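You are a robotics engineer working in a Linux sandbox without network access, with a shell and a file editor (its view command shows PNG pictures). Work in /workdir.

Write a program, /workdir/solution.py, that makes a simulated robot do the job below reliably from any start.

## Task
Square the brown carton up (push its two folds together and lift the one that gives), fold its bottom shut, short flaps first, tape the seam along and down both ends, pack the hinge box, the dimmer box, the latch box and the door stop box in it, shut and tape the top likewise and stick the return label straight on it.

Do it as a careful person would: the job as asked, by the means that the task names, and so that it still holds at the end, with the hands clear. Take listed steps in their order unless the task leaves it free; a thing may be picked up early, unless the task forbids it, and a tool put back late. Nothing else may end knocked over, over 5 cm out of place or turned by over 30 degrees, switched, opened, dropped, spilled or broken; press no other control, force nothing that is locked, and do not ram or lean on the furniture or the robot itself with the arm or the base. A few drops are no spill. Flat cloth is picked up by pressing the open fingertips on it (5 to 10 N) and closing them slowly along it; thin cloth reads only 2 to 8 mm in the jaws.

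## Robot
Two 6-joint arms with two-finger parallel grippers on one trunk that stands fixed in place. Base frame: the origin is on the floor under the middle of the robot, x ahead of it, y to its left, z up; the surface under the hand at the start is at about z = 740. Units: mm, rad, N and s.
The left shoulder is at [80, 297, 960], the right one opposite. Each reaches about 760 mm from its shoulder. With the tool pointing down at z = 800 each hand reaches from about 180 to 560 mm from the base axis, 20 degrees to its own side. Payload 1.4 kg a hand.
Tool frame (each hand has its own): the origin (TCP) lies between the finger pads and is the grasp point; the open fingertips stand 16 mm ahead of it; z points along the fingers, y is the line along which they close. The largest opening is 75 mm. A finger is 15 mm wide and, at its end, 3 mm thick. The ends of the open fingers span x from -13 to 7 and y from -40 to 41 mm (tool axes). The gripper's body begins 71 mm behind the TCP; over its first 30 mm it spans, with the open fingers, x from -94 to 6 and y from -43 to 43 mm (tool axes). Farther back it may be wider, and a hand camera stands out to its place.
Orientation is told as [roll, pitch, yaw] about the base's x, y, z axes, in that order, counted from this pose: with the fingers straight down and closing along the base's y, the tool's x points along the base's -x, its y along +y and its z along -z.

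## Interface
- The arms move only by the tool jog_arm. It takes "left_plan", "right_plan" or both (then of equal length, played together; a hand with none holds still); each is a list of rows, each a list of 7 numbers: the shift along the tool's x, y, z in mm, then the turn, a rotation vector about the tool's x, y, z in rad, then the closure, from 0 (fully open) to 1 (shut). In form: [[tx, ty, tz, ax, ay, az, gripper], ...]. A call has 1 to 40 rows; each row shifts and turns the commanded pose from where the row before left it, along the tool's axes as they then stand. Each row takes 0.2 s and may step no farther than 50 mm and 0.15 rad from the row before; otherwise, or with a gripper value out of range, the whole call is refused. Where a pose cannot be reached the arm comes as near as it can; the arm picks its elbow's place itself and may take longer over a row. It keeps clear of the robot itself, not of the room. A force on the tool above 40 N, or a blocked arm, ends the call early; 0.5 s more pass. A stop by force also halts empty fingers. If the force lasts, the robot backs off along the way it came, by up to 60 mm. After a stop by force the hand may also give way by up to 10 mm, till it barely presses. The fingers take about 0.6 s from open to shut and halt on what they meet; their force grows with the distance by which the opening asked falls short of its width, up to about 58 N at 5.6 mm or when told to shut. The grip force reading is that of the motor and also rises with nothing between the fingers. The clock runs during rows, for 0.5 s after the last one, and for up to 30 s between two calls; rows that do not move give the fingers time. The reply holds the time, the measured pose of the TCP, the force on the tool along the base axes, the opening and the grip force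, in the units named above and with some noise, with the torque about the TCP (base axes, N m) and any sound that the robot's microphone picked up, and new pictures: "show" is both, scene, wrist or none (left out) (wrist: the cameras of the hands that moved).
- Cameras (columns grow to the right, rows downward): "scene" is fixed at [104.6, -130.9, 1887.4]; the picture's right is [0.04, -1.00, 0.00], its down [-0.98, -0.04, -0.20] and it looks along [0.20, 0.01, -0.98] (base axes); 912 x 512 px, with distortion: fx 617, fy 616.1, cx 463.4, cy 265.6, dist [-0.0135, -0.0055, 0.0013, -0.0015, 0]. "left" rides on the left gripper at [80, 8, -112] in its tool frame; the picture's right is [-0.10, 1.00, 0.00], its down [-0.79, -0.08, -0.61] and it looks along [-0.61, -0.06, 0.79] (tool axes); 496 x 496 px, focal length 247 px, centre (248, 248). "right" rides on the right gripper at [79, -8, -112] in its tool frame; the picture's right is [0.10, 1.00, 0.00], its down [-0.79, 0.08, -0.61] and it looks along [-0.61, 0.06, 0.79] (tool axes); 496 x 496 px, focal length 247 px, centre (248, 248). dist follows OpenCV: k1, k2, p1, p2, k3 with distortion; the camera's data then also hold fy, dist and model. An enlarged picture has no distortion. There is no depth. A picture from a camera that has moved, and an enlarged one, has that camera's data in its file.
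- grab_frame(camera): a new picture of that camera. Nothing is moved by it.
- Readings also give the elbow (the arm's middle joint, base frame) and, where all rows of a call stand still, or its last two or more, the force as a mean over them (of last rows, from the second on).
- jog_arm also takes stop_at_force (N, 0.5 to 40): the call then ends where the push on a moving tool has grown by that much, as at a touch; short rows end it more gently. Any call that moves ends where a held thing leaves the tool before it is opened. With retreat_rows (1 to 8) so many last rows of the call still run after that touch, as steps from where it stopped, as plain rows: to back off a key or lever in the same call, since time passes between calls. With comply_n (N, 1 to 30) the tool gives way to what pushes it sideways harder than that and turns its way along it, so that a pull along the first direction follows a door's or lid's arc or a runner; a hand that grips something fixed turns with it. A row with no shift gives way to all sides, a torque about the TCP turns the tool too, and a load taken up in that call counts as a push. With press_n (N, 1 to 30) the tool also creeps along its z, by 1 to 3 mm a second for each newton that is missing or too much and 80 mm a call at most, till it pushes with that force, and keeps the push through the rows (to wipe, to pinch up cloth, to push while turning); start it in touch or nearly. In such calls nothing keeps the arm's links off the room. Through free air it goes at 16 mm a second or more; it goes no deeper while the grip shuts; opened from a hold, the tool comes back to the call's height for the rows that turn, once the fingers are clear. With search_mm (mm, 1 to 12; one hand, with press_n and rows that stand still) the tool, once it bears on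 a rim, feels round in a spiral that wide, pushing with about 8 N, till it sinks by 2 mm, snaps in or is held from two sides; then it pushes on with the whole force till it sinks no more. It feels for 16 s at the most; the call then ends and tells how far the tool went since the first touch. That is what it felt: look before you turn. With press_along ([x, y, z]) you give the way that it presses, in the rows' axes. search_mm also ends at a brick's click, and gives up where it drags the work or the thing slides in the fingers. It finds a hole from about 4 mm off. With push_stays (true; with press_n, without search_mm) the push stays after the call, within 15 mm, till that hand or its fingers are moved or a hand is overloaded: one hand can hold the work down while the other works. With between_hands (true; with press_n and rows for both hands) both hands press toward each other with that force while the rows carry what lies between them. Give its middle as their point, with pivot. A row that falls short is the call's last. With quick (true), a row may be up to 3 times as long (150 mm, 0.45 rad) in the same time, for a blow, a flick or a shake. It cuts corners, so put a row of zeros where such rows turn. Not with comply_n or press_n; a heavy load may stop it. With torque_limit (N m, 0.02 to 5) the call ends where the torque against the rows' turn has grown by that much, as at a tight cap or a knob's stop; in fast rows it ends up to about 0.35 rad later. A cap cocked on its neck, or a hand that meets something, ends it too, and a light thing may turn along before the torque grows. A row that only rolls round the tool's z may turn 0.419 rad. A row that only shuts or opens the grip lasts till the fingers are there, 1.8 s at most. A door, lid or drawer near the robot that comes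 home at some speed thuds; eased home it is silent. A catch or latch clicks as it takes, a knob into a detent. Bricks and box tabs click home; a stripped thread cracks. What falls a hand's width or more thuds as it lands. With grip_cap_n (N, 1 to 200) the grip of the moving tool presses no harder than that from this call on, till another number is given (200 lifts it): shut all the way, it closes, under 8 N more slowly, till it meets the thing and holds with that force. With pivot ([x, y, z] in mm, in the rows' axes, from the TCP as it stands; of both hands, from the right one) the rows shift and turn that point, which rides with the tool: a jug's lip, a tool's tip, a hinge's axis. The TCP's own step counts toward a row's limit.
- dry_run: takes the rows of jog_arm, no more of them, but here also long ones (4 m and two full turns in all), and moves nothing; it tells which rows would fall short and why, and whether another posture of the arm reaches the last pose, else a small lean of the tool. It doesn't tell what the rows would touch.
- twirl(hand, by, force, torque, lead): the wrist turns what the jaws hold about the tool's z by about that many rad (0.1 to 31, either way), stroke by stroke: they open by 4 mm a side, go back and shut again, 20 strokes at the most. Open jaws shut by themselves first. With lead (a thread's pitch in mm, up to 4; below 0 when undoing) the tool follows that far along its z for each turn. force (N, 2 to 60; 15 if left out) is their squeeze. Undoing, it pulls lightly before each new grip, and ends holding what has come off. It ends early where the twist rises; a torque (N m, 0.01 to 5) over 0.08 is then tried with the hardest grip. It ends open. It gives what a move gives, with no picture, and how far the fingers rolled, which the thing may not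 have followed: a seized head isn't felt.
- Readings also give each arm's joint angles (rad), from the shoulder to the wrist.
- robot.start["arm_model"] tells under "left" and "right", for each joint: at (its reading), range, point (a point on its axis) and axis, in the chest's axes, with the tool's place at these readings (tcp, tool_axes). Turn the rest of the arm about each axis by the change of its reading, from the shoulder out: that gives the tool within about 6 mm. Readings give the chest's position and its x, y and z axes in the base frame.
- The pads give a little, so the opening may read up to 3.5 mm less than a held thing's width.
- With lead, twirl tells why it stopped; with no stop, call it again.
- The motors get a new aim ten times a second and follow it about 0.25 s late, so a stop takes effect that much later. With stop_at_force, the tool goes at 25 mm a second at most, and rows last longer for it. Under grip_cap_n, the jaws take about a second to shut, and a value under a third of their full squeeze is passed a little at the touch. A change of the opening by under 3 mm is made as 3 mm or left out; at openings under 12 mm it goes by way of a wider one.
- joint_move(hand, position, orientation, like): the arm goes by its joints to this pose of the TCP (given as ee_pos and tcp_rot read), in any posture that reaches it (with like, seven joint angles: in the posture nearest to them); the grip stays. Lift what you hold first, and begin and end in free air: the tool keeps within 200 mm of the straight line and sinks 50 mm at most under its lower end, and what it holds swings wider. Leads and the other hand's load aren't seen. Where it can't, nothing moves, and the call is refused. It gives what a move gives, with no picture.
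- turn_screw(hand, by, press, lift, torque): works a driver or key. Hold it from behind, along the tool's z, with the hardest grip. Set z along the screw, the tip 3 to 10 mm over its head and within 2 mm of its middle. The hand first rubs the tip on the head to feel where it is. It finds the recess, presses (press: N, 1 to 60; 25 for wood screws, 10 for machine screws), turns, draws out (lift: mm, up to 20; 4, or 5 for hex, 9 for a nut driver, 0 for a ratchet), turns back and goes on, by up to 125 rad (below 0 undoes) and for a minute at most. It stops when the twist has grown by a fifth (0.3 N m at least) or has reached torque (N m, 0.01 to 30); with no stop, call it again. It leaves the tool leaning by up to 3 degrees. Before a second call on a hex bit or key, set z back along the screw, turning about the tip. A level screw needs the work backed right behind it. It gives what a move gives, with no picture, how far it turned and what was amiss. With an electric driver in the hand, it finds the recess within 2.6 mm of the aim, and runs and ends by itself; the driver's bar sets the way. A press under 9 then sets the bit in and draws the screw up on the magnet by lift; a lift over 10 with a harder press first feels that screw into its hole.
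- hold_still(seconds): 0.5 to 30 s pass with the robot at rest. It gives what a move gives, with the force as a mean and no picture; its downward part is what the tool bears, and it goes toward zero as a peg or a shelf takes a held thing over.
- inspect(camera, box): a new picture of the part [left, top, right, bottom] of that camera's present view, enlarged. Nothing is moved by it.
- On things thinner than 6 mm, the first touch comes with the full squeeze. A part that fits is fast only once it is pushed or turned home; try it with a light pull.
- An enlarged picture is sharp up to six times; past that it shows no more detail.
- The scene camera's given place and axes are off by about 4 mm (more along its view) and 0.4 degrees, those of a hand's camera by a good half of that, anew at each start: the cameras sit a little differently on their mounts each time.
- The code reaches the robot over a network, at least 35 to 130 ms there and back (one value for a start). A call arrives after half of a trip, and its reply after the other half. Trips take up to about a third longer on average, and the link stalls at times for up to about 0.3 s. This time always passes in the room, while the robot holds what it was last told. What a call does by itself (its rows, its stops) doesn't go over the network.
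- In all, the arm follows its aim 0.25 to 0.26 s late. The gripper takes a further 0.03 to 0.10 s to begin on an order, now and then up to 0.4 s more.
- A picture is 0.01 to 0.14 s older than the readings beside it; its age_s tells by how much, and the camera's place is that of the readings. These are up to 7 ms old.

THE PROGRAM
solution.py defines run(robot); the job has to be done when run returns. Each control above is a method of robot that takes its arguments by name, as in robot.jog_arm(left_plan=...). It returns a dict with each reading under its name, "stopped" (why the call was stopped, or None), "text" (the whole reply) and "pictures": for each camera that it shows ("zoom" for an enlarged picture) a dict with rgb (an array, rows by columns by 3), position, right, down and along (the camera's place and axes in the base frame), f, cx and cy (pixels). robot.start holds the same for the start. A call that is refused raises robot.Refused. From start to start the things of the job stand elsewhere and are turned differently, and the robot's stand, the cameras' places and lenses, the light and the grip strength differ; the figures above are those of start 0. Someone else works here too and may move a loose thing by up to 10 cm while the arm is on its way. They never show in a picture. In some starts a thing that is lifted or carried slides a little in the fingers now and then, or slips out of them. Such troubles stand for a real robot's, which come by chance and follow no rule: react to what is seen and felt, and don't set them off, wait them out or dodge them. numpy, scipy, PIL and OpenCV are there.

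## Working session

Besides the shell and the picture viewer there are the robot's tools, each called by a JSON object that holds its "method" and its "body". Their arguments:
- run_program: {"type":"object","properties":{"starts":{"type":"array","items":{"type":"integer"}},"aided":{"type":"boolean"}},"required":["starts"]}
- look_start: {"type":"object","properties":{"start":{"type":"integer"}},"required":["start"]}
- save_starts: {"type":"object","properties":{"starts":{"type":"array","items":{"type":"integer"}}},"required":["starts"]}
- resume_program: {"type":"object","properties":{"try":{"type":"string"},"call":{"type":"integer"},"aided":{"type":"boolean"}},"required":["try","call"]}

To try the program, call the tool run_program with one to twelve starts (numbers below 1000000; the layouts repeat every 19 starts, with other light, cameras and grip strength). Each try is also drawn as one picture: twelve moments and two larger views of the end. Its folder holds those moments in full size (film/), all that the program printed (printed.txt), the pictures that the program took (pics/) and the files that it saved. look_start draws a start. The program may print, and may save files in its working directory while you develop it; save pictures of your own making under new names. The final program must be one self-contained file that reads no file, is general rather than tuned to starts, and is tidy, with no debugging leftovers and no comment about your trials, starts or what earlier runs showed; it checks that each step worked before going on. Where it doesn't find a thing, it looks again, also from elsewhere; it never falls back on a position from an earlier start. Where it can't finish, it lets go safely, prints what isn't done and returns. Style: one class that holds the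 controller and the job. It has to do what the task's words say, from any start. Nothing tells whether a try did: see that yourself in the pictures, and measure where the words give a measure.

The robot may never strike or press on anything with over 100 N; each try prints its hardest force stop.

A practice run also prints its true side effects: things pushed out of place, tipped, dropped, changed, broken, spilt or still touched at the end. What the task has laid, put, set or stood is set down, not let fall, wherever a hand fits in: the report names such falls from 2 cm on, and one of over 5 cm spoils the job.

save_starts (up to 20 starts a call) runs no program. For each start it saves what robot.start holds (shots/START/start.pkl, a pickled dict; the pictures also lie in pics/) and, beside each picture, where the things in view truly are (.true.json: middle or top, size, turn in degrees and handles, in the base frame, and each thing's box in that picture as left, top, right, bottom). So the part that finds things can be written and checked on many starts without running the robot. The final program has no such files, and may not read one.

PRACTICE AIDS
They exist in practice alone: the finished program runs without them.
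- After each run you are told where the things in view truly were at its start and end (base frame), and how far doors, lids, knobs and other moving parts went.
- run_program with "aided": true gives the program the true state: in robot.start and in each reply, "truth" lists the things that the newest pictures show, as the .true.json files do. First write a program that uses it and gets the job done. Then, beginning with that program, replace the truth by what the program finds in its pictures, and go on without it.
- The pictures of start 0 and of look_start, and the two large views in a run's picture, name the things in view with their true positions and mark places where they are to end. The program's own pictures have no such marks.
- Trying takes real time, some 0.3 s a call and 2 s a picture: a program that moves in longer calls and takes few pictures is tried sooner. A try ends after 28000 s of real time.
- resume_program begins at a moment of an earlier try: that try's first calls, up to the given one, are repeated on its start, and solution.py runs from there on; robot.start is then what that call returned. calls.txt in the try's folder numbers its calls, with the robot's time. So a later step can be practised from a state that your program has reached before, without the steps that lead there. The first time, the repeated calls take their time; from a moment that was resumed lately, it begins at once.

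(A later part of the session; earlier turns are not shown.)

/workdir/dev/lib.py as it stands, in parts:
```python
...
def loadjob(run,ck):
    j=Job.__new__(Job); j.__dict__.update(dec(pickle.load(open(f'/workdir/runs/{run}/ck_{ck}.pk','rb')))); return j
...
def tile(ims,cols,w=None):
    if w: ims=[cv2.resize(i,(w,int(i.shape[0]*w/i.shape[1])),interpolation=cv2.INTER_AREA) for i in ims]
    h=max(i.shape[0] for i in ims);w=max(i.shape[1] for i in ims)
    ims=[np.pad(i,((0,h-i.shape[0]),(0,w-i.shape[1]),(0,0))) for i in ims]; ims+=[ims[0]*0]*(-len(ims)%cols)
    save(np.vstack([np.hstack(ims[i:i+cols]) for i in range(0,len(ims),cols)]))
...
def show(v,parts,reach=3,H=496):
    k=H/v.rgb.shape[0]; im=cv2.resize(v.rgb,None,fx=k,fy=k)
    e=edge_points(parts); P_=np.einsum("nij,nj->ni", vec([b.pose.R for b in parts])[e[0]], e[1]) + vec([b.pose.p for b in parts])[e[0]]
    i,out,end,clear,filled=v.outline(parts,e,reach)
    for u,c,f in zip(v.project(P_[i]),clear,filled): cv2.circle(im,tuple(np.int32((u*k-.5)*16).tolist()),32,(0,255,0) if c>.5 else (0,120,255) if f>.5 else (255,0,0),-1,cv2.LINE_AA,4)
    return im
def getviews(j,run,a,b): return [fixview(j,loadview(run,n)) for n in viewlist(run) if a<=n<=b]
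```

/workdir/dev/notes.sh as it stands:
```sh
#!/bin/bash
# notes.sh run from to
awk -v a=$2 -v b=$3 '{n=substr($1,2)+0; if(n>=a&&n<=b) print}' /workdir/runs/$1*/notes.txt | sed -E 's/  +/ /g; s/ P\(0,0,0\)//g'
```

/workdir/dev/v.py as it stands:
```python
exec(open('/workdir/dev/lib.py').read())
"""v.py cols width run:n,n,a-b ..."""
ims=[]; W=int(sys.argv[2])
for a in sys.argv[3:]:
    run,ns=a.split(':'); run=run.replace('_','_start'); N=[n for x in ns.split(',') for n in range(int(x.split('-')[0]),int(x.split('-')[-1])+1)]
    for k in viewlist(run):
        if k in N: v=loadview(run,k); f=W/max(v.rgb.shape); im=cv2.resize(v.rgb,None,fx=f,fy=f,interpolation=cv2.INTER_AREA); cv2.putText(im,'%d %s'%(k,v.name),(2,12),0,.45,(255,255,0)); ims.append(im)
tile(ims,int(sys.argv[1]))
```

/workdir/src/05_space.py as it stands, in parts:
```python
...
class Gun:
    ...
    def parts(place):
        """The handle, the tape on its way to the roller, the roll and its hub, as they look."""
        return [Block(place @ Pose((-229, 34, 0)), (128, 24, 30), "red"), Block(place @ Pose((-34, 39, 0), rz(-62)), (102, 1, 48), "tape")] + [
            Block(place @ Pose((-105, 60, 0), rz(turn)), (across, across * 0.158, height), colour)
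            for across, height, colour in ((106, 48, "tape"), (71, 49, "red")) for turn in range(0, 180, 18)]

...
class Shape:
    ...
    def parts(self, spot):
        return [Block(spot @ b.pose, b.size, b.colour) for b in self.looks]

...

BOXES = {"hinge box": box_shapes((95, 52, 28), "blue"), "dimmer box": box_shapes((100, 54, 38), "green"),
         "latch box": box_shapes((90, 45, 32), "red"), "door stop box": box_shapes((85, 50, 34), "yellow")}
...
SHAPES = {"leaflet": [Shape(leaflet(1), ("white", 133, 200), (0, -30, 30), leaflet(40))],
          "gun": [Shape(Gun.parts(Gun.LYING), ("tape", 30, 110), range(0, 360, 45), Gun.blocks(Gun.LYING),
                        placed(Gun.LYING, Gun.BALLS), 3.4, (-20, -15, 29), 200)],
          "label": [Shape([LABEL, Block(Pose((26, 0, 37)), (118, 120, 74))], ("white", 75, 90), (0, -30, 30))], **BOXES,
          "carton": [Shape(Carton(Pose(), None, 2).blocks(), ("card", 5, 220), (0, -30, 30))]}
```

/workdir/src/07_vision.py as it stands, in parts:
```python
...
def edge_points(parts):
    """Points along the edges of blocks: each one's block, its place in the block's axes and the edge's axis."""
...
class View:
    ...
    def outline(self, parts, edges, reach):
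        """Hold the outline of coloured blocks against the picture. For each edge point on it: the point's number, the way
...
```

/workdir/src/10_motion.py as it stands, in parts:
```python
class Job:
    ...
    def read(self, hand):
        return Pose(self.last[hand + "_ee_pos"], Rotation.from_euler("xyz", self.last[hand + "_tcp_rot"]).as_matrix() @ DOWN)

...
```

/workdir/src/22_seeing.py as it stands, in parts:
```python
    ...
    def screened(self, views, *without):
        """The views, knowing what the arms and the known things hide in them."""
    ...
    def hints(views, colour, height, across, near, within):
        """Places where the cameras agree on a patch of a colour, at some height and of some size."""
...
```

View /tmp/m.png

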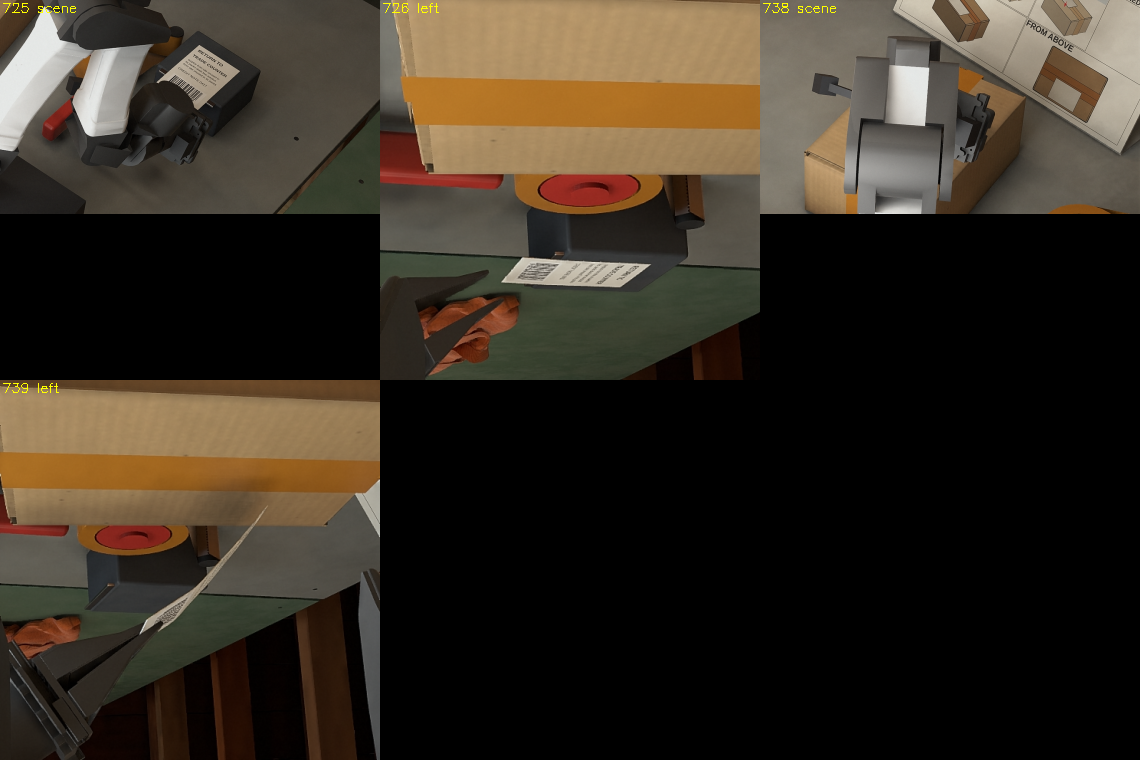

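```bash
cd /workdir && cat > /tmp/a.py <<'E'
exec(open('/workdir/dev/lib.py').read())
ims=[]
for run in ('072_start2','072_start5'):
    j=loadjob(run,'found'); V=j.screened(getviews(j,run,0,23),'dimmer box'); P_=j.shape['dimmer box'].parts(j.spots['dimmer box']); print(j.shape['dimmer box'].looks[0].size)
    n=[len(v.outline(P_,edge_points(P_),3)[0]) for v in V]; print(n, j.hints(V,*SHAPES['dimmer box'][0].patch,(400,0),760))
    ims+=[show(V[k],P_,3,400)[:,:400] for k in np.argsort(n)[-3:]]
tile(ims,3,330)
E
python3 /tmp/a.py; for r in 2 4 5 6; do echo == $r; sed -n '/STAGE cal/,/STAGE sq/p' runs/072_start$r/notes.txt | grep -vE "carton [012] |press 2 |press 10 8" | cut -c1-150 | head -$((r==2?34:r==5?24:20)); done
```

```text
[100.  54.  38.]
[0, 54, 54, 0, 0, 26, 0, 6, 20, 24, 0, 23, 0, 54, 0] [[ 416.  528.]
 [ 416. -552.]
 [ 536. -552.]]
[100.  54.  38.]
[0, 54, 54, 0, 0, 0, 0, 33, 0, 0, 0, 0, 0, 54, 52] [[ 584.  496.]
 [ 344. -560.]
 [ 480. -552.]]
== 2
#23 STAGE cal |l e(-6,-3,0) P(0,0,0) w0 |r e(2,0,0) P(0,0,0) w0     () None
#29 carton #29 (517,264,-3) sq2 sc87 err(-6,-3,0,0) (0,0,0,0) (0,0,0,0)
#29 styles {'left': ((0, 25, 28), np.float64(9.191737461867476)), 'right': ((0, 35, 20), np.float64(10.800177397546395))} |l e(0,4,2) P(0,0,0) w75 |r 
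#34 carton #34 (522,267,-3) sq2 sc80 err(-2,0,0,0) (0,0,0,0) (0,0,0,0)
#43 press 10 16 385.8 |l e(4,0,8) P(-1,-16,-1) w0 |r e(-6,12,-2) P(1,16,-1) w0
#44 press 13 19 383.9 |l e(5,-2,8) P(-1,-19,-1) w0 |r e(-11,11,-5) P(1,19,-2) w0
#45 open 18 386.1 |l e(3,-1,3) P(-1,-16,-1) w0 |r e(-11,7,-10) P(1,16,-2) w0
#46 open 24 389.5 |l e(3,0,2) P(-1,-12,-1) w0 |r e(-3,2,-5) P(1,12,-1) w0
#47 open 31 391.5 |l e(4,9,1) P(-1,-9,0) w0 |r e(4,4,2) P(1,9,-1) w0
#48 open 38 392.5 |l e(4,17,0) P(-1,-8,0) w0 |r e(4,3,3) P(0,8,0) w0
#49 open 46 393.0 |l e(4,20,-1) P(-1,-8,0) w0 |r e(0,-7,-4) P(0,6,0) w0
#50 open 55 392.3 |l e(6,28,-1) P(-1,-9,0) w0 |r e(0,-13,-4) P(0,5,0) w0
#51 open 64 392.2 |l e(11,42,-1) P(0,-8,0) w0 |r e(4,-14,-1) P(0,6,0) w0
#51 TROUBLE the left hand was held back |l e(11,42,-1) P(0,-8,0) w0 |r e(4,-14,-1) P(0,6,0) w0    lw=2 () None
#60 carton #60 (518,226,-3) sq2 sc22 err(-6,-4,0,0) (0,0,0,0) (0,0,0,0)
#60 styles {'left': ((-38, 25, 28), 15.0), 'right': ((-38, 48, 20), 15.0)} |l e(1,1,1) P(0,0,0) w75 |r e(1,-1,-1) P(0,0,0) w75
#65 carton #65 (520,229,-3) sq2 sc80 err(-4,0,0,0) (0,0,0,0) (0,0,0,0)
#74 press 10 16 385.5 |l e(4,2,7) P(-1,-16,-1) w0 |r e(-4,13,2) P(1,16,-1) w0
#75 press 13 19 382.8 |l e(5,-1,7) P(-1,-19,-1) w0 |r e(-5,13,0) P(1,19,-2) w0
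#76 open 18 383.4 |l e(2,0,2) P(-1,-16,-1) w0 |r e(-5,12,1) P(1,16,-2) w0
#77 open 24 385.2 |l e(1,1,2) P(-1,-12,-1) w0 |r e(-2,6,-5) P(3,12,-4) w0
#78 open 31 382.2 |l e(1,5,1) P(-1,-9,0) w0 |r e(-2,8,-2) P(2,9,-3) w0
#79 open 38 377.8 |l e(1,6,0) P(-1,-8,0) w0 |r e(1,6,-1) P(2,7,-3) w0
#80 open 46 371.0 |l e(0,2,-1) P(0,-7,0) w0 |r e(1,-1,0) P(1,5,-1) w0
#81 open 55 360.3 |l e(0,3,-1) P(0,-7,0) w0 |r e(4,-2,1) P(0,4,-1) w0
#82 open 64 343.0 |l e(-1,0,0) P(0,-6,0) w0 |r e(6,-1,6) P(0,3,-1) w0
#83 open 73 329.8 |l e(1,5,0) P(0,-6,0) w0 |r e(5,0,6) P(-1,3,-1) w0
#84 open 82 302.5 |l e(1,-3,0) P(1,-6,0) w0 |r e(4,4,10) P(-1,2,-2) w0
#85 open 91 282.2 |l e(-2,-1,0) P(0,-5,0) w0 |r e(2,7,10) P(-1,2,-3) w0
#86 open 100 255.2 |l e(-3,-4,1) P(0,-5,0) w0 |r e(1,9,9) P(0,2,-4) w0
#89 bend 110 |l e(-2,-3,-1) P(0,0,0) w0 |r e(0,7,7) P(0,1,-3) w0
#90 bend 118 |l e(-2,-3,-1) P(0,0,0) w0 |r e(-1,8,5) P(0,1,-4) w0
#91 bend 126 |l e(-2,-3,-1) P(0,0,0) w0 |r e(-8,-5,-17) P(1,0,-5) w0
#92 bend 133 |l e(-2,-2,-1) P(0,0,0) w0 |r e(-7,-11,-16) P(0,0,-3) w0
== 4
#23 STAGE cal |l e(1,0,-1) P(0,0,0) w0 |r e(2,0,0) P(0,0,0) w0     (481,206,742) -85.0
#29 carton #29 (479,205,5) sq2 sc84 err(-2,-1,-1,0) (0,0,0,0) (0,0,0,0)
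#29 styles {'left': ((0, 25, 28), 15.0), 'right': ((0, 35, 12), np.float64(11.506898868062592))} |l e(0,0,1) P(0,0,0) w75 |r e(1,-1,0) P(0,0,0) w75
#34 carton #34 (480,206,5) sq2 sc80 err(-1,1,0,0) (0,0,0,0) (0,0,0,0)
#43 press 10 16 396.3 |l e(0,3,4) P(1,-16,-1) w0 |r e(-6,5,-5) P(-1,16,-1) w0
#44 press 13 19 393.7 |l e(1,1,4) P(2,-19,-1) w0 |r e(-7,4,-9) P(-2,19,-2) w0
#45 open 18 394.1 |l e(1,1,1) P(1,-16,-1) w0 |r e(-3,1,-6) P(-1,16,-2) w0
#46 open 24 391.9 |l e(1,3,0) P(1,-12,-1) w0 |r e(1,2,0) P(-1,12,-1) w0
#47 open 31 387.7 |l e(1,6,-1) P(1,-10,0) w0 |r e(3,5,4) P(-1,9,-1) w0
#48 open 38 382.3 |l e(1,7,-1) P(1,-9,0) w0 |r e(2,4,3) P(-1,7,-1) w0
#49 open 46 372.6 |l e(-1,1,-2) P(1,-8,0) w0 |r e(6,0,5) P(-1,6,-1) w0
#50 open 55 357.4 |l e(-2,1,-2) P(1,-7,0) w0 |r e(5,3,7) P(-1,5,-2) w0
#51 open 64 316.7 |l e(-1,-13,4) P(2,-7,0) w0 |r e(-11,7,-6) P(-2,4,-2) w0
#52 open 73 306.2 |l e(-5,-6,0) P(1,-4,0) w0 |r e(-13,5,-13) P(-1,3,-2) w0
#53 open 82 298.5 |l e(-2,-2,-1) P(1,-3,0) w0 |r e(-5,1,-6) P(0,1,0) w0
#54 open 91 284.2 |l e(1,2,-1) P(1,-3,0) w0 |r e(-1,-1,-3) P(0,1,0) w0
#55 open 100 267.7 |l e(0,0,-2) P(1,-3,0) w0 |r e(2,-5,4) P(0,0,0) w0
#58 bend 110 |l e(-2,1,-5) P(0,0,0) w0 |r e(-15,-1,-17) P(0,1,-3) w0
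#59 bend 118 |l e(-2,2,-5) P(0,0,0) w0 |r e(-6,-2,-10) P(0,1,-2) w0
#60 bend 126 |l e(-2,1,-5) P(0,0,0) w0 |r e(-3,0,-5) P(1,1,-2) w0
== 5
#23 STAGE cal |l e(1,0,-1) P(0,0,0) w0 |r e(2,-1,0) P(0,0,0) w0     (474,213,742) -101.0
#29 carton #29 (470,214,-10) sq2 sc79 err(-4,1,1,0) (0,0,0,0) (0,0,0,0)
#29 styles {'left': ((0, 25, 28), 15.0), 'right': ((0, 35, 20), 15.0)} |l e(0,1,-1) P(0,0,0) w75 |r e(0,-2,1) P(0,0,0) w75
#34 carton #34 (474,216,-10) sq2 sc75 err(0,3,1,0) (0,0,0,0) (0,0,0,0)
#43 press 10 16 387.2 |l e(8,1,14) P(-3,-16,-1) w0 |r e(-2,14,4) P(3,16,-1) w0
#44 press 13 19 385.1 |l e(8,-1,14) P(-3,-19,-1) w0 |r e(-4,13,0) P(3,19,-2) w0
#45 open 18 386.1 |l e(5,-1,5) P(-3,-16,-1) w0 |r e(-2,10,2) P(3,16,-2) w0
#46 open 24 385.5 |l e(3,0,4) P(-3,-12,-1) w0 |r e(0,6,-1) P(3,12,-4) w0
#47 open 31 383.0 |l e(3,4,3) P(-3,-9,0) w0 |r e(2,6,-1) P(3,9,-4) w0
#48 open 38 379.7 |l e(2,8,2) P(-2,-7,0) w0 |r e(-2,6,-3) P(2,7,-3) w0
#49 open 46 372.9 |l e(0,7,1) P(-2,-7,0) w0 |r e(-2,1,-2) P(1,5,-2) w0
#50 open 55 362.5 |l e(1,7,1) P(-2,-7,0) w0 |r e(2,-2,-1) P(1,4,-1) w0
#51 open 64 341.6 |l e(0,0,2) P(-1,-7,0) w0 |r e(8,0,8) P(1,3,-1) w0
#52 open 73 326.6 |l e(1,3,2) P(-1,-6,0) w0 |r e(6,1,8) P(0,3,-2) w0
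#53 open 82 303.4 |l e(1,0,2) P(-1,-7,0) w0 |r e(7,4,10) P(0,3,-3) w0
#54 open 91 273.3 |l e(-5,-7,3) P(-1,-6,0) w0 |r e(5,8,10) P(0,2,-4) w0
#55 open 100 248.8 |l e(-6,-8,3) P(-1,-5,0) w0 |r e(2,9,8) P(0,2,-5) w0
#58 bend 110 |l e(-1,-1,0) P(0,0,0) w0 |r e(0,8,5) P(0,1,-3) w0
#59 bend 118 |l e(-1,-1,0) P(0,0,0) w0 |r e(0,7,3) P(0,1,-4) w0
#60 bend 126 |l e(-1,-1,0) P(0,0,0) w0 |r e(-14,-17,-25) P(0,0,-4) w0
#61 bend 133 |l e(-1,-1,0) P(0,0,0) w0 |r e(-5,-7,-9) P(1,1,-2) w0
#62 bend 137 |l e(-1,-1,0) P(0,0,0) w0 |r e(-4,-3,-6) P(1,1,-2) w0
#68 carton #68 (447,127,-9) sq65 sc74 err(-2,2,0,0) (0,0,0,0) (0,0,0,0)
#68 styles {'left': ((0, 25, 28), 15.0), 'right': ((0, 35, 20), 15.0)} |l e(2,0,0) P(0,0,0) w75 |r e(0,1,0) P(0,0,0) w75
== 6
#44 STAGE cal |l e(-1,0,-3) P(0,0,0) w57 |r e(2,-1,0) P(0,0,0) w0     () None
#50 carton #50 (405,145,-4) sq2 sc72 err(0,-10,-1,0) (0,0,0,0) (0,0,0,0)
#50 styles {'left': ((0, 25, 18), np.float64(9.224127420826544)), 'right': ((0, 35, 20), np.float64(9.10364947850928))} |l e(1,0,-1) P(0,0,0) w75 |r e
#55 carton #55 (408,147,-4) sq2 sc76 err(3,-8,-1,0) (0,0,0,0) (0,0,0,0)
#64 press 10 16 395.7 |l e(5,4,4) P(-1,-16,-1) w0 |r e(0,6,1) P(1,16,-1) w0
#65 press 13 19 392.4 |l e(4,2,4) P(-1,-19,-1) w0 |r e(-1,7,1) P(1,19,-2) w0
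#66 open 18 391.7 |l e(3,3,1) P(-1,-16,-1) w0 |r e(4,7,5) P(1,16,-2) w0
#67 open 24 392.0 |l e(3,3,1) P(-1,-12,-1) w0 |r e(1,3,-1) P(1,12,-4) w0
#68 open 31 389.8 |l e(2,5,0) P(-1,-10,0) w0 |r e(-4,1,-5) P(1,9,-3) w0
#69 open 38 383.0 |l e(1,5,-1) P(-1,-9,0) w0 |r e(0,0,-1) P(0,8,-2) w0
#70 open 46 371.7 |l e(-2,2,-2) P(-1,-8,0) w0 |r e(7,0,6) P(0,6,-1) w0
#71 open 55 358.0 |l e(-4,3,-2) P(0,-7,0) w0 |r e(8,2,7) P(0,5,-2) w0
#72 open 64 329.7 |l e(-4,-8,2) P(0,-7,0) w0 |r e(1,5,6) P(-1,4,-3) w0
#73 open 73 307.3 |l e(-3,-9,3) P(0,-6,0) w0 |r e(-14,2,-11) P(0,4,-3) w0
#74 open 82 299.5 |l e(-3,-1,0) P(0,-3,0) w0 |r e(-9,-2,-9) P(0,2,-2) w0
#75 open 91 286.2 |l e(0,3,-1) P(0,-3,0) w0 |r e(-2,-3,-4) P(0,2,-1) w0
#76 open 100 259.6 |l e(0,-2,0) P(1,-3,0) w0 |r e(-1,-1,-1) P(0,2,-1) w0
#79 bend 110 |l e(-2,1,0) P(0,0,0) w0 |r e(-12,-6,-15) P(0,1,-3) w0
#80 bend 118 |l e(-2,1,0) P(0,0,0) w0 |r e(-5,-4,-7) P(0,1,-2) w0
#81 bend 126 |l e(-2,1,0) P(0,0,0) w0 |r e(-4,-1,-4) P(1,1,-2) w0
```

View /tmp/m.png

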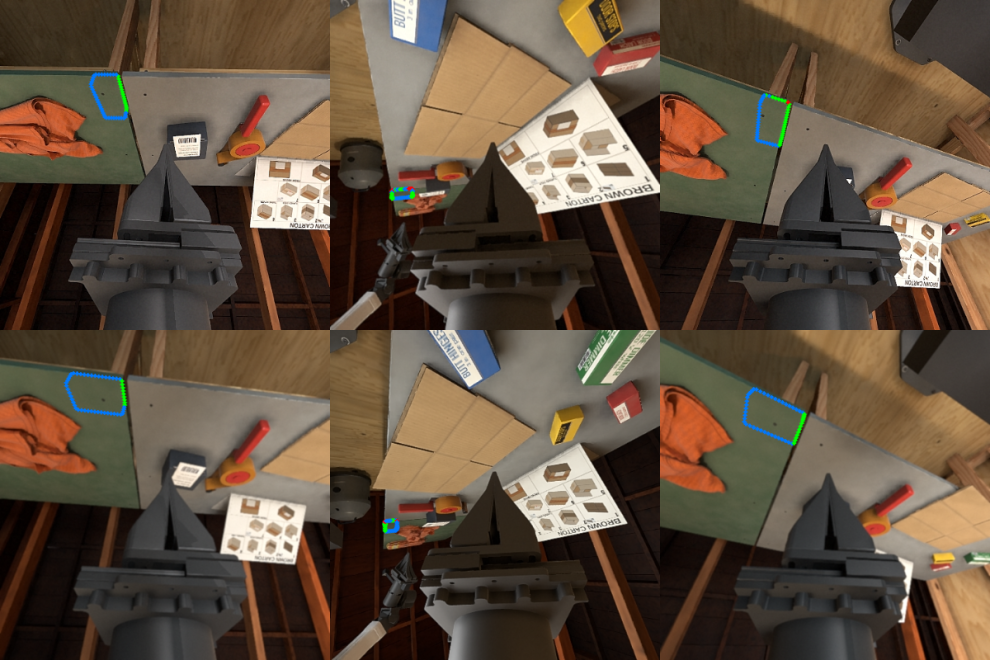

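```bash
cd /workdir && dev/notes.sh 072_start6 88 110 | grep -v "carton [012] " | cut -c1-150; dev/notes.sh 072_start2 98 172 | grep -v "carton [012] " | cut -c1-150; for r in 2 4 5 6 7 0; do grep -E "spots|rest|shift" runs/072_start$r/notes.txt | cut -d'|' -f1 | head -4| tr '\n' ' '; echo; done; python3 dev/v.py 3 420 072_6:87,94,111 072_2:120,152,297
```

```text
#89 carton #89 (398,183,-10) sq36 sc75 err(3,-11,-2,0) (0,0,0,1) (0,0,0,1)
#89 styles {'left': ((38, 0, 18), np.float64(-0.7971153245078377)), 'right': ((38, 35, 20), 15.0)} |l e(0,1,-1) w75 |r e(0,0,-2) w75
#94 carton #94 (399,185,-10) sq36 sc79 err(4,-9,-1,0) (0,0,0,0) (0,0,0,1)
#98 press 36.6 0 389.1 |l e(2,6,2) w0 |r e(0,-4,0) w0
#99 press 36.6 3 384.0 |l e(2,3,3) P(0,-3,0) w0 |r e(1,-1,2) P(0,3,-1) w0
#100 open 38 349.1 |l e(-1,-13,2) P(-1,-7,0) w0 |r e(6,22,17) P(1,7,-2) w0
#101 open 46 334.0 |l e(-9,-19,1) P(-1,-5,0) w0 |r e(-4,16,-2) P(2,5,-4) w0
#102 open 55 348.2 |l e(-3,-2,0) P(0,-1,0) w0 |r e(-4,2,-7) P(1,1,-2) w0
#103 open 64 342.2 |l e(2,4,1) w0 |r e(-4,-1,-7) P(0,1,-1) w0
#104 open 73 328.5 |l e(4,7,1) w0 |r e(-3,-1,-4) w0
#105 open 82 310.3 |l e(4,6,1) P(0,-1,0) w0 |r e(-1,-3,-2) w0
#106 open 91 287.8 |l e(4,5,2) P(0,-1,0) w0 |r e(-2,-4,-3) w0
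#107 open 100 265.0 |l e(2,2,2) P(-1,-2,0) w0 |r e(1,-5,1) P(0,0,1) w0
#99 carton #99 (512,109,-6) sq79 sc80 err(-5,-3,0,-1) (0,0,0,0) (0,0,0,0)
#99 STAGE sq |l e(0,0,0) w75 |r e(-1,-1,0) w75 lw=80 (518,111,742) -96.0
#100 rest [ 400. -320. 740.] -60.0 15.0 |l e(0,0,0) w75 |r e(-1,-1,0) w75
#104 search gun 0 [ 552.6 -132.4 6.9] 61.5 |l e(0,0,0) w75 |r e(-1,-1,1) w55
#114 held [-1.9 0.5 3.2 0.5 0.7 -0.4] 62.8 |l e(0,0,0) w75 |r e(3,-1,-1) w22
#119 down [20.6 -4.6 14.4] |l e(0,0,0) w75 |r e(31,-5,16) w22
#119 TROUBLE the right hand was held back |l e(0,0,0) w75 |r e(31,-5,16) w22 lw=80 (518,111,742) -96.0
#126 held [-3. -0.6 1.3 0.2 14.7 -0. ] 63.1 |l e(0,0,0) w75 |r e(-3,-5,-4) w22
#130 down [-0.4 -0.1 -0.5] |l e(0,0,0) w75 |r e(-5,-3,-2) w22
#132 put [0.6 0.8 4.9] |l e(0,0,0) w75 |r e(-4,-2,8) w22
#138 search gun 0 [ 558.9 -130.6 7.3] 61.5 |l e(0,0,0) w75 |r e(0,0,-3) w55
#147 held [ 0.3 0.5 2.5 0. -7.8 -0.2] 60.0 |l e(0,0,0) w75 |r e(19,-8,10) w22
#151 down [20.6 -4.2 15.8] |l e(0,0,0) w75 |r e(27,-7,20) w22
#151 TROUBLE the right hand was held back |l e(0,0,0) w75 |r e(27,-7,20) w22 lw=80 (518,111,742) -96.0
#158 held [-1.7 -0.1 1.8 0.6 11.4 -0.1] 62.5 |l e(0,0,0) w75 |r e(-7,-5,-4) w22
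#161 down [-0.6 -1.1 1.3] |l e(0,0,0) w75 |r e(-6,-5,-1) w22
#163 put [3.5 0. 4.1] |l e(0,0,0) w75 |r e(-2,-5,7) w22
#169 search gun 0 [ 567.3 -129.7 7.4] 63.0 |l e(0,0,0) w75 |r e(0,-2,-2) w55
#23 spots (435,5,22) (470,80,63) (425,85,18)  #100 rest [ 400. -320.  740.] -60.0 15.0  
#23 spots (445,20,22) (470,40,57) (425,100,18)  #142 rest [ 460. -220.  740.] 70.0 15.0  
#23 spots (425,5,22) (455,20,63) (415,85,18)  #129 rest [ 360. -300.  740.] -70.0 15.0  
#23 spots (425,5,22) (470,-20,57) (405,85,18)  #23 shift door stop box [436.3 352.9 740. ] -92.0 3.4  
#23 spots (425,5,22) (455,-20,57) (405,85,18)  #69 rest [ 340. -300.  740.] 40.0 15.0  #443 shift door stop box [425.3 404.7 740. ] 16.0 15.0  
#23 spots (425,5,22) (455,-20,57) (405,85,18)  #23 shift door stop box [439.1 326.5 740. ] 84.0 3.4  #48 shift latch box [588.7 263.  740. ] 96.0 -0.5  #51 shift latch box [588.7 263.  740. ] 96.0 -0.5  
```

View /tmp/m.png

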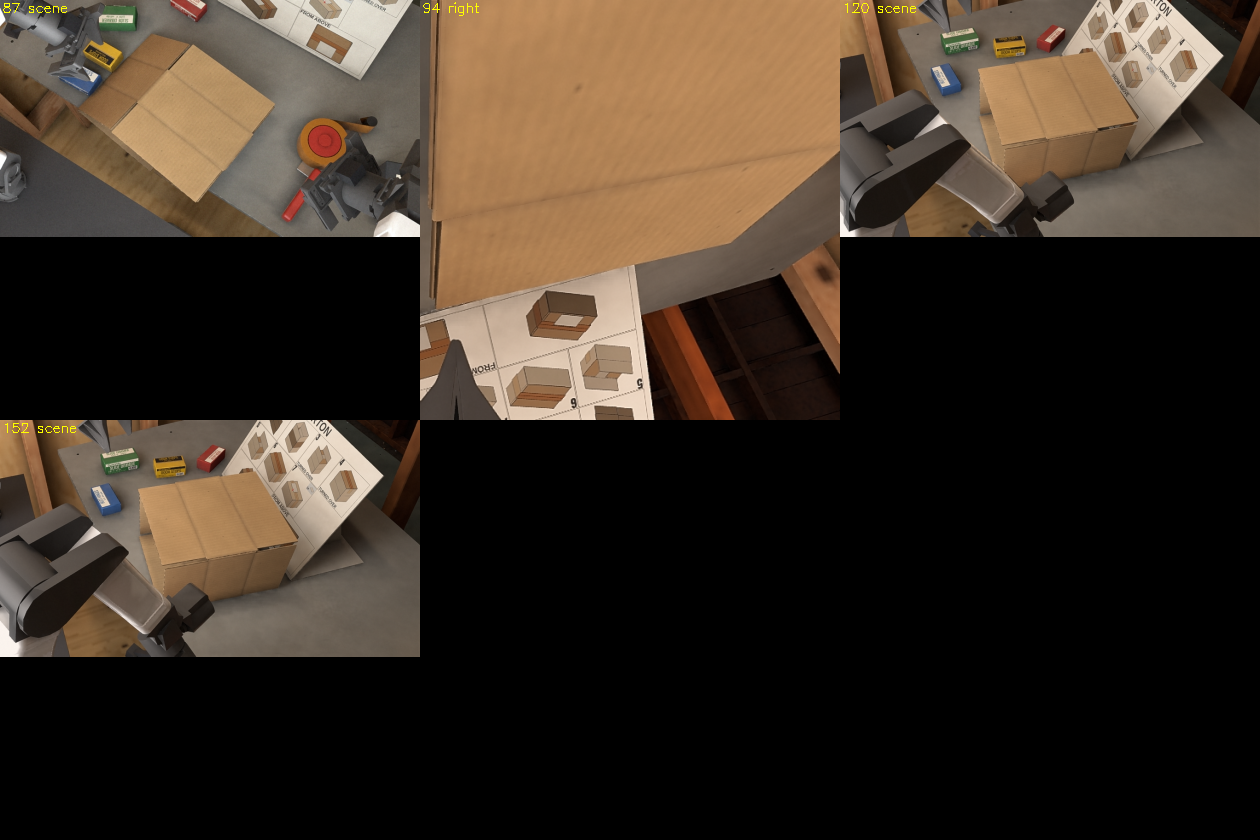

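```bash
cd /workdir && wc -l src/* && cat src/00_geometry* src/05_space*
```

```text
   183 src/00_geometry.py
   178 src/05_space.py
   162 src/07_vision.py
   182 src/10_motion.py
   146 src/12_planning.py
   131 src/20_calibration.py
   146 src/22_seeing.py
    97 src/25_handling.py
    56 src/28_layout.py
    88 src/30_squaring.py
    79 src/40_turning.py
   170 src/45_folding.py
   130 src/50_taping.py
   129 src/60_packing.py
   107 src/70_label.py
    52 src/80_job.py
  2036 total
import re
from itertools import product

import cv2
import numpy as np
from scipy import sparse
from scipy.optimize import least_squares
from scipy.spatial.distance import cdist
from scipy.spatial.transform import Rotation

HANDS = ("left", "right")
SIDE = {"left": 1, "right": -1}
OTHER = {"left": "right", "right": "left"}
DOWN = np.diag([-1.0, 1.0, -1.0])
UP = np.array([0.0, 0.0, 1.0])
LIMITS = np.array([[-2.58309, 3.01942], [-1.53589, 2.05949], [0.03491, 3.05433],
                   [-1.53589, 1.53589], [0.03491, 3.10669], [-2.05949, 2.05949]])
STIFFNESS = np.array([80.0, 80.0, 80.0, 10.5, 10.5, 10.0])  # N m / rad
TABLE = 740.0
SHOULDER = np.array([60.0, 300.0, TABLE])  # where the left arm's first axis meets the table's plane


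def vec(*v):
    return np.array(v[0] if len(v) == 1 else v, float)


def unit(v):
    v = np.asarray(v, float)
    return v / np.linalg.norm(v, axis=-1, keepdims=True)


def norm(v):
    return np.linalg.norm(v, axis=-1)


def rot(v):
    """Rotation matrix of a rotation vector."""
    return cv2.Rodrigues(np.asarray(v, float))[0]


def log(R):
    return Rotation.from_matrix(R).as_rotvec()


def rx(deg):
    return rot([np.radians(deg), 0, 0])


def ry(deg):
    return rot([0, np.radians(deg), 0])


def rz(deg):
    return rot([0, 0, np.radians(deg)])


def sin(deg):
    return np.sin(np.radians(deg))


def cos(deg):
    return np.cos(np.radians(deg))


def heading(v):
    return np.degrees(np.arctan2(v[1], v[0]))


def wrap(deg, period=360.0):
    return (deg + period / 2) % period - period / 2


def ramp(value, low, high):
    return np.clip((value - low) / (high - low), 0, 1)


def axes(z, x=None, y=None):
    """Tool axes with z as given and x (or y) as near as can be to the one given."""
    z = unit(z)
    if x is None:
        x = np.cross(y, z)
    x = unit(vec(x) - z * np.dot(x, z))
    return np.column_stack([x, np.cross(z, x), z])


def pointing(bearing, dip, roll=0.0):
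    """Tool axes with the fingers toward a bearing, dipped below the level and rolled (0: camera underneath)."""
    return rz(bearing) @ ry(dip - 90) @ DOWN @ rz(roll)


class Pose:
    """A rigid placement: origin p and axes R. As a hand's goal it may hold a push (force, and torque about p)."""

    def __init__(self, p=(0, 0, 0), R=np.eye(3), push=np.zeros(6)):
        self.p, self.R, self.push = vec(p), vec(R), push

    def __call__(self, *points):
        return vec(*points) @ self.R.T + self.p

    def __matmul__(self, other):
        return Pose(self(other.p), self.R @ other.R)

    def __add__(self, shift):
        return Pose(self.p + vec(shift), self.R, self.push)

    def __sub__(self, shift):
        return self + -vec(shift)

    def inv(self):
        return Pose(-self.R.T @ self.p, self.R.T)

    def ahead(self, mm):
        return Pose(self(0, 0, mm), self.R)

    def pushing(self, force, point=None):
        lever = np.zeros(3) if point is None else (vec(point) - self.p) / 1000
        return Pose(self.p, self.R, np.r_[force, np.cross(lever, force)])

    def toward(self, other, t):
        return Pose(self.p + t * (other.p - self.p), self.R @ rot(t * log(self.R.T @ other.R)),
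                    self.push + t * (other.push - self.push))

    def yaw(self):
        return heading(self.R[:, 0])

    def off(self, other, length):
        """How far a thing of some half length lies from another placement."""
        return max(norm(self(x, 0, 0) - other(x, 0, 0)) for x in (-length, length))


def tip_at(point, R):
    """The tool's pose with its fingertips at a point."""
    return Pose(point, R).ahead(-16)


def forward(hand, q):
    """The tool's pose at these joint angles."""
    s = SIDE[hand]
    fore = q[1] + q[2] - np.pi / 2
    pitch = fore + q[3]
    r = 20 + 264 * np.sin(q[1]) + 245 * np.cos(fore) + 60 * np.sin(fore) + 74 * np.cos(pitch)
    z = 264 * np.cos(q[1]) - 245 * np.sin(fore) + 60 * np.cos(fore) - 74 * np.sin(pitch)
    base = rot([0, 0, -s * q[0]])
    R = base @ rot([0, pitch - np.pi / 2, 0]) @ rot([s * (q[4] - np.pi / 2), 0, 0]) @ DOWN @ rot([0, 0, -s * q[5]])
    return Pose(vec(60, 300 * s, 960) + base @ vec(r, 0, z) + R @ vec(44, 0, 166.25), R)


def inverse(hand, pose):
    """Joint angles for a tool pose, and the least room to a limit in degrees (below 0: out of reach)."""
    s = SIDE[hand]
    d = pose(-44, 0, -166.25) - vec(60, 300 * s, 960)
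    azimuth = np.arctan2(d[1], d[0])
    local = rot([0, 0, -azimuth]) @ pose.R
    pitch = np.arctan2(-local[2, 2], local[0, 2])
    pitch += 2 * np.pi * (pitch < -2.0)
    lean = np.arcsin(np.clip(local[1, 2], -1, 1))
    u, v = np.hypot(d[0], d[1]) - 20 - 74 * np.cos(pitch), d[2] + 74 * np.sin(pitch)
    upper, fore, span = 264.0, np.hypot(245, 60), np.hypot(u, v)
    bend = np.arccos(np.clip((span ** 2 - upper ** 2 - fore ** 2) / (2 * upper * fore), -1, 1))
    shoulder = np.arctan2(u, v) - np.arctan2(fore * np.sin(bend), upper + fore * np.cos(bend))
    elbow = bend + np.arctan2(60, 245)
    rest = (rot([0, pitch - np.pi / 2, 0]) @ rot([lean, 0, 0]) @ DOWN).T @ local
    q = vec(-s * azimuth, shoulder, elbow, pitch - shoulder - elbow + np.pi / 2, np.pi / 2 + s * lean,
            -s * np.arctan2(rest[1, 0], rest[0, 0]))
    room = np.degrees(np.minimum(q - LIMITS[:, 0], LIMITS[:, 1] - q)).min()
    return q, min(room, upper + fore - span)


def jacobian(hand, q):
    """Tool speed (m) and spin for each joint's speed."""
    a = forward(hand, q)
    columns = []
    for step in np.eye(6) * 1e-5:
        b = forward(hand, q + step)
        spin = b.R @ a.R.T
        columns.append(np.r_[(b.p - a.p) / 1000, spin[2, 1], spin[0, 2], spin[1, 0]] / 1e-5)
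    return np.column_stack(columns)


class Failed(Exception):
    """A step of the job could not be done."""



class Block:
    """A box-shaped body: the pose of its middle, its size and, if it is to be known by that, its colour."""

    def __init__(self, pose, size, colour=""):
        self.pose, self.size, self.colour = pose, vec(size), colour

    def corners(self):
        return self.pose(vec(list(product((-0.5, 0.5), repeat=3))) * self.size)

    def balls(self, radius=8.0, step=22.0):
        """Balls that fill it."""
        radius = min(radius, self.size.min() / 2)
        grid = product(*[np.linspace(radius - s / 2, s / 2 - radius, int(np.ceil((s - 2 * radius) / step)) + 1) for s in self.size])
        return placed(self.pose, vec([(*point, radius) for point in grid]))


def chain(a, b, count):
    """Balls (x, y, z, radius) in a row."""
    return np.linspace(a, b, count)


FINGER = np.vstack([chain((4, 1.5, 13, 3), (3, 3, -6, 4), 4), chain((-5, 1.5, 13, 3), (-17, 3, -6, 4), 4),
                    chain((1, 5, -16, 6), (-3, 11, -50, 11), 4), chain((-28, 5, -16, 6), (-84, 11, -52, 11), 6),
                    chain((-18, 8, -32, 9), (-44, 11, -50, 11), 2)])
PALM = np.vstack([chain((-80, y, -76, 19), (0, y, -76, 19), 4) for y in (-28, 0, 28)]
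                 + [chain((-44, 0, -108, 31), (-44, 0, -166, 34), 3), chain((0, 0, -122, 9), (66, 0, -122, 9), 5),
                    [(89, 0, -122, 23)]])


def placed(pose, balls):
    return np.c_[pose(balls[:, :3]), balls[:, 3]]


def arm_balls(hand, q, opening, held=None):
    """Balls that cover the fingers, the hand, the arm and what it holds."""
    tool = forward(hand, q)
    finger = FINGER + (0, opening / 2, 0, 0)
    out, up = vec(np.cos(q[0]), -SIDE[hand] * np.sin(q[0]), 0), vec(0, 0, 1)
    fore = q[1] + q[2] - np.pi / 2
    along, over = [(out * np.cos(a) - up * np.sin(a)) for a in (fore + q[3], fore + q[3] - np.pi / 2)]
    shoulder = vec(60, 300 * SIDE[hand], 960) + 20 * out
    elbow = shoulder + 264 * (out * np.sin(q[1]) + up * np.cos(q[1]))
    wrist = tool(-44, 0, -166.25)
    joint = wrist - 74 * along
    return np.vstack([placed(tool, np.vstack([finger, finger * (1, -1, 1, 1), PALM] + ([] if held is None else [held]))),
                      [np.r_[wrist + 50 * over, 42], np.r_[wrist - 40 * along + 35 * over, 32]],
                      chain(np.r_[joint, 42], np.r_[joint - 245 * (out * np.cos(fore) - up * np.sin(fore)), 44], 6),
                      chain(np.r_[elbow, 52], np.r_[0.5 * (elbow + shoulder), 46], 3)])


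def distance(balls, blocks):
    """The least gap between balls and blocks."""
    if not blocks:
        return 999.0
    local = (balls[None, :, :3] - vec([b.pose.p for b in blocks])[:, None]) @ vec([b.pose.R for b in blocks])
    beyond = np.abs(local) - vec([b.size for b in blocks])[:, None] / 2
    return (norm(np.maximum(beyond, 0)) + np.minimum(beyond.max(2), 0) - balls[:, 3]).min()


def ball_distance(a, b):
    return (cdist(a[:, :3], b[:, :3]) - a[:, 3:] - b[:, 3]).min()


def spot_at(x, y, yaw):
    """A place on the table."""
    return Pose((x, y, TABLE), rz(yaw))


class Carton:
    """The carton on a spot of the table, standing with its middle at some height or (without one) lying with its upper
    end toward the robot. It is square at 90 degrees. Its own axes: x across, y along the seam, z toward the upper end.
    Walls and flaps are counted +y, -y (short), +x, -x (long); a flap's angle tells how far it is folded in."""

    WIDTH, LENGTH, BOARD, FLAP, SHORT, LONG = 170.0, 240.0, 3.5, 85.0, 47.0, 50.5
    HALF = vec(WIDTH / 2 + BOARD, LENGTH / 2 + BOARD, LONG + BOARD / 2)
    ON_FLAPS, ON_BOTTOM = LONG + FLAP, HALF[2]

    def __init__(self, spot, height=None, square=90.0, upper=(0, 0, 0, 0), lower=(0, 0, 0, 0)):
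        self.spot, self.height, self.square, self.upper, self.lower = spot, height, square, vec(upper), vec(lower)
        if height is None:
            self.pose = spot @ Pose(vec(0, -self.WIDTH * cos(square), 2 * self.BOARD + self.WIDTH * sin(square)) / 2, ry(-90))
        else:
            self.pose = spot + height * UP

    def moved(self, spot, square=None):
        return Carton(spot, self.height, square or self.square, self.upper, self.lower)

    def sprung(self):
        """The carton when its upper flaps are let go without tape."""
        return Carton(self.spot, self.height, self.square, np.clip(self.upper - (0, 0, 40, 40), 0, 80), self.lower)

    def wall(self, k):
        """The pose of a wall's middle (x outward), its width and half its height."""
        side, board = 1 - 2 * (k % 2), Pose((self.BOARD / 2, 0, 0))
        if k < 2:
            return self.pose @ Pose((0, side * self.LENGTH / 2, 0), rz(self.square - 90 + side * 90)) @ board, self.WIDTH, self.SHORT
        middle = side * self.WIDTH / 2 * vec(sin(self.square), -cos(self.square), 0)
        return self.pose @ Pose(middle, rz(90 - side * 90)) @ board, self.LENGTH, self.LONG

    def flap(self, k, end=1, angle=None):
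        """The pose of a flap's hinge: x out of its outer face, z from the hinge to its edge."""
        wall, _, half = self.wall(k)
        angle = (self.upper if end > 0 else self.lower)[k] if angle is None else angle
        return wall @ Pose((0, 0, end * half), rx(90 - 90 * end) @ ry(-angle))

    def blocks(self):
        """The four walls, the upper flaps and the lower flaps."""
        walls = [self.wall(k) for k in range(4)]
        return ([Block(pose, (self.BOARD, width, 2 * half), "card") for pose, width, half in walls]
                + [Block(self.flap(k, end).ahead(self.FLAP / 2), (self.BOARD, 160 if k < 2 else 240, self.FLAP), "card")
                   for end in (1, -1) for k in range(4)])


class Gun:
    """The tape gun. Its frame lies in the roller: x away from the handle, y to the roll's side, z up when it lies."""

    ROLLER = 12.0
    LYING = Pose((105, -60, 29))  # from the spot under its roll
    FOREHAND = LYING @ Pose((-205, 34, -3), ry(-25) @ DOWN)
    BACKHAND = LYING @ Pose((-184, 34, -3), ry(-15) @ rz(180) @ DOWN)
    BALLS = np.vstack([chain((-280, 34, 0, 16), (-176, 34, 0, 16), 6), chain((0, 0, -16, 13), (0, 0, 16, 13), 3), [(-35, 20, 0, 27)],
                       [(-107 + 27 * cos(a), 60 + 27 * sin(a), 0, 29) for a in range(0, 360, 60)]])

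    @staticmethod
    def blocks(place):
        return [Block(place @ Pose(middle), size) for middle, size in
                (((-230, 34, 0), (128, 24, 30)), ((-107, 60, 0), (104, 104, 58)), ((-22, 10, 0), (68, 44, 54)))]

    @staticmethod
    def parts(place):
        """The handle, the tape on its way to the roller, the roll and its hub, as they look."""
        return [Block(place @ Pose((-229, 34, 0)), (128, 24, 30), "red"), Block(place @ Pose((-34, 39, 0), rz(-62)), (102, 1, 48), "tape")] + [
            Block(place @ Pose((-105, 60, 0), rz(turn)), (across, across * 0.158, height), colour)
            for across, height, colour in ((106, 48, "tape"), (71, 49, "red")) for turn in range(0, 180, 18)]

    @staticmethod
    def upright(tilt):
        """Its axes when it is drawn along +y with the handle leaning ahead."""
        return rx(-tilt) @ vec((0, 0, -1), (0, -1, 0), (-1, 0, 0))


class Shape:
    """How a thing looks, what room it takes and how it is carried, all from its spot on the table. Its patch (colour, height
    and size) gives it away, and it is gripped across its first part."""

    def __init__(self, looks, patch, yaws, room=None, balls=None, weight=1.5, middle=(0, 0, 15), squeeze=22):
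        self.looks, self.patch, self.yaws, self.room = looks, patch, yaws, room or looks
        self.balls = looks[0].balls(14) if balls is None else balls
        self.width, self.weight, self.middle, self.squeeze = looks[0].size[1], weight, middle, squeeze

    def parts(self, spot):
        return [Block(spot @ b.pose, b.size, b.colour) for b in self.looks]

    def blocks(self, spot):
        return [Block(spot @ b.pose, b.size) for b in self.room]


def box_shapes(size, colour):
    """A box lying flat, on its side and on its end."""
    return [Shape([Block(Pose((0, 0, size[c] / 2)), (size[a], size[b], size[c]), colour)], (colour, size[c] / 2, 70), range(0, 180, 36))
            for a, b, c in ((0, 1, 2), (0, 2, 1), (1, 2, 0))]


def leaflet(thickness):
    return [Block(Pose((-67, 0, 0), ry(26.8)) @ Pose((thickness / 2, 0, 148.5)), (thickness, 420, 297), "white")]


BOXES = {"hinge box": box_shapes((95, 52, 28), "blue"), "dimmer box": box_shapes((100, 54, 38), "green"),
         "latch box": box_shapes((90, 45, 32), "red"), "door stop box": box_shapes((85, 50, 34), "yellow")}
LABEL = Block(Pose((0, 0, 75)), (114, 76, 1), "white")
SHAPES = {"leaflet": [Shape(leaflet(1), ("white", 133, 200), (0, -30, 30), leaflet(40))],
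          "gun": [Shape(Gun.parts(Gun.LYING), ("tape", 30, 110), range(0, 360, 45), Gun.blocks(Gun.LYING),
                        placed(Gun.LYING, Gun.BALLS), 3.4, (-20, -15, 29), 200)],
          "label": [Shape([LABEL, Block(Pose((26, 0, 37)), (118, 120, 74))], ("white", 75, 90), (0, -30, 30))], **BOXES,
          "carton": [Shape(Carton(Pose(), None, 2).blocks(), ("card", 5, 220), (0, -30, 30))]}
```

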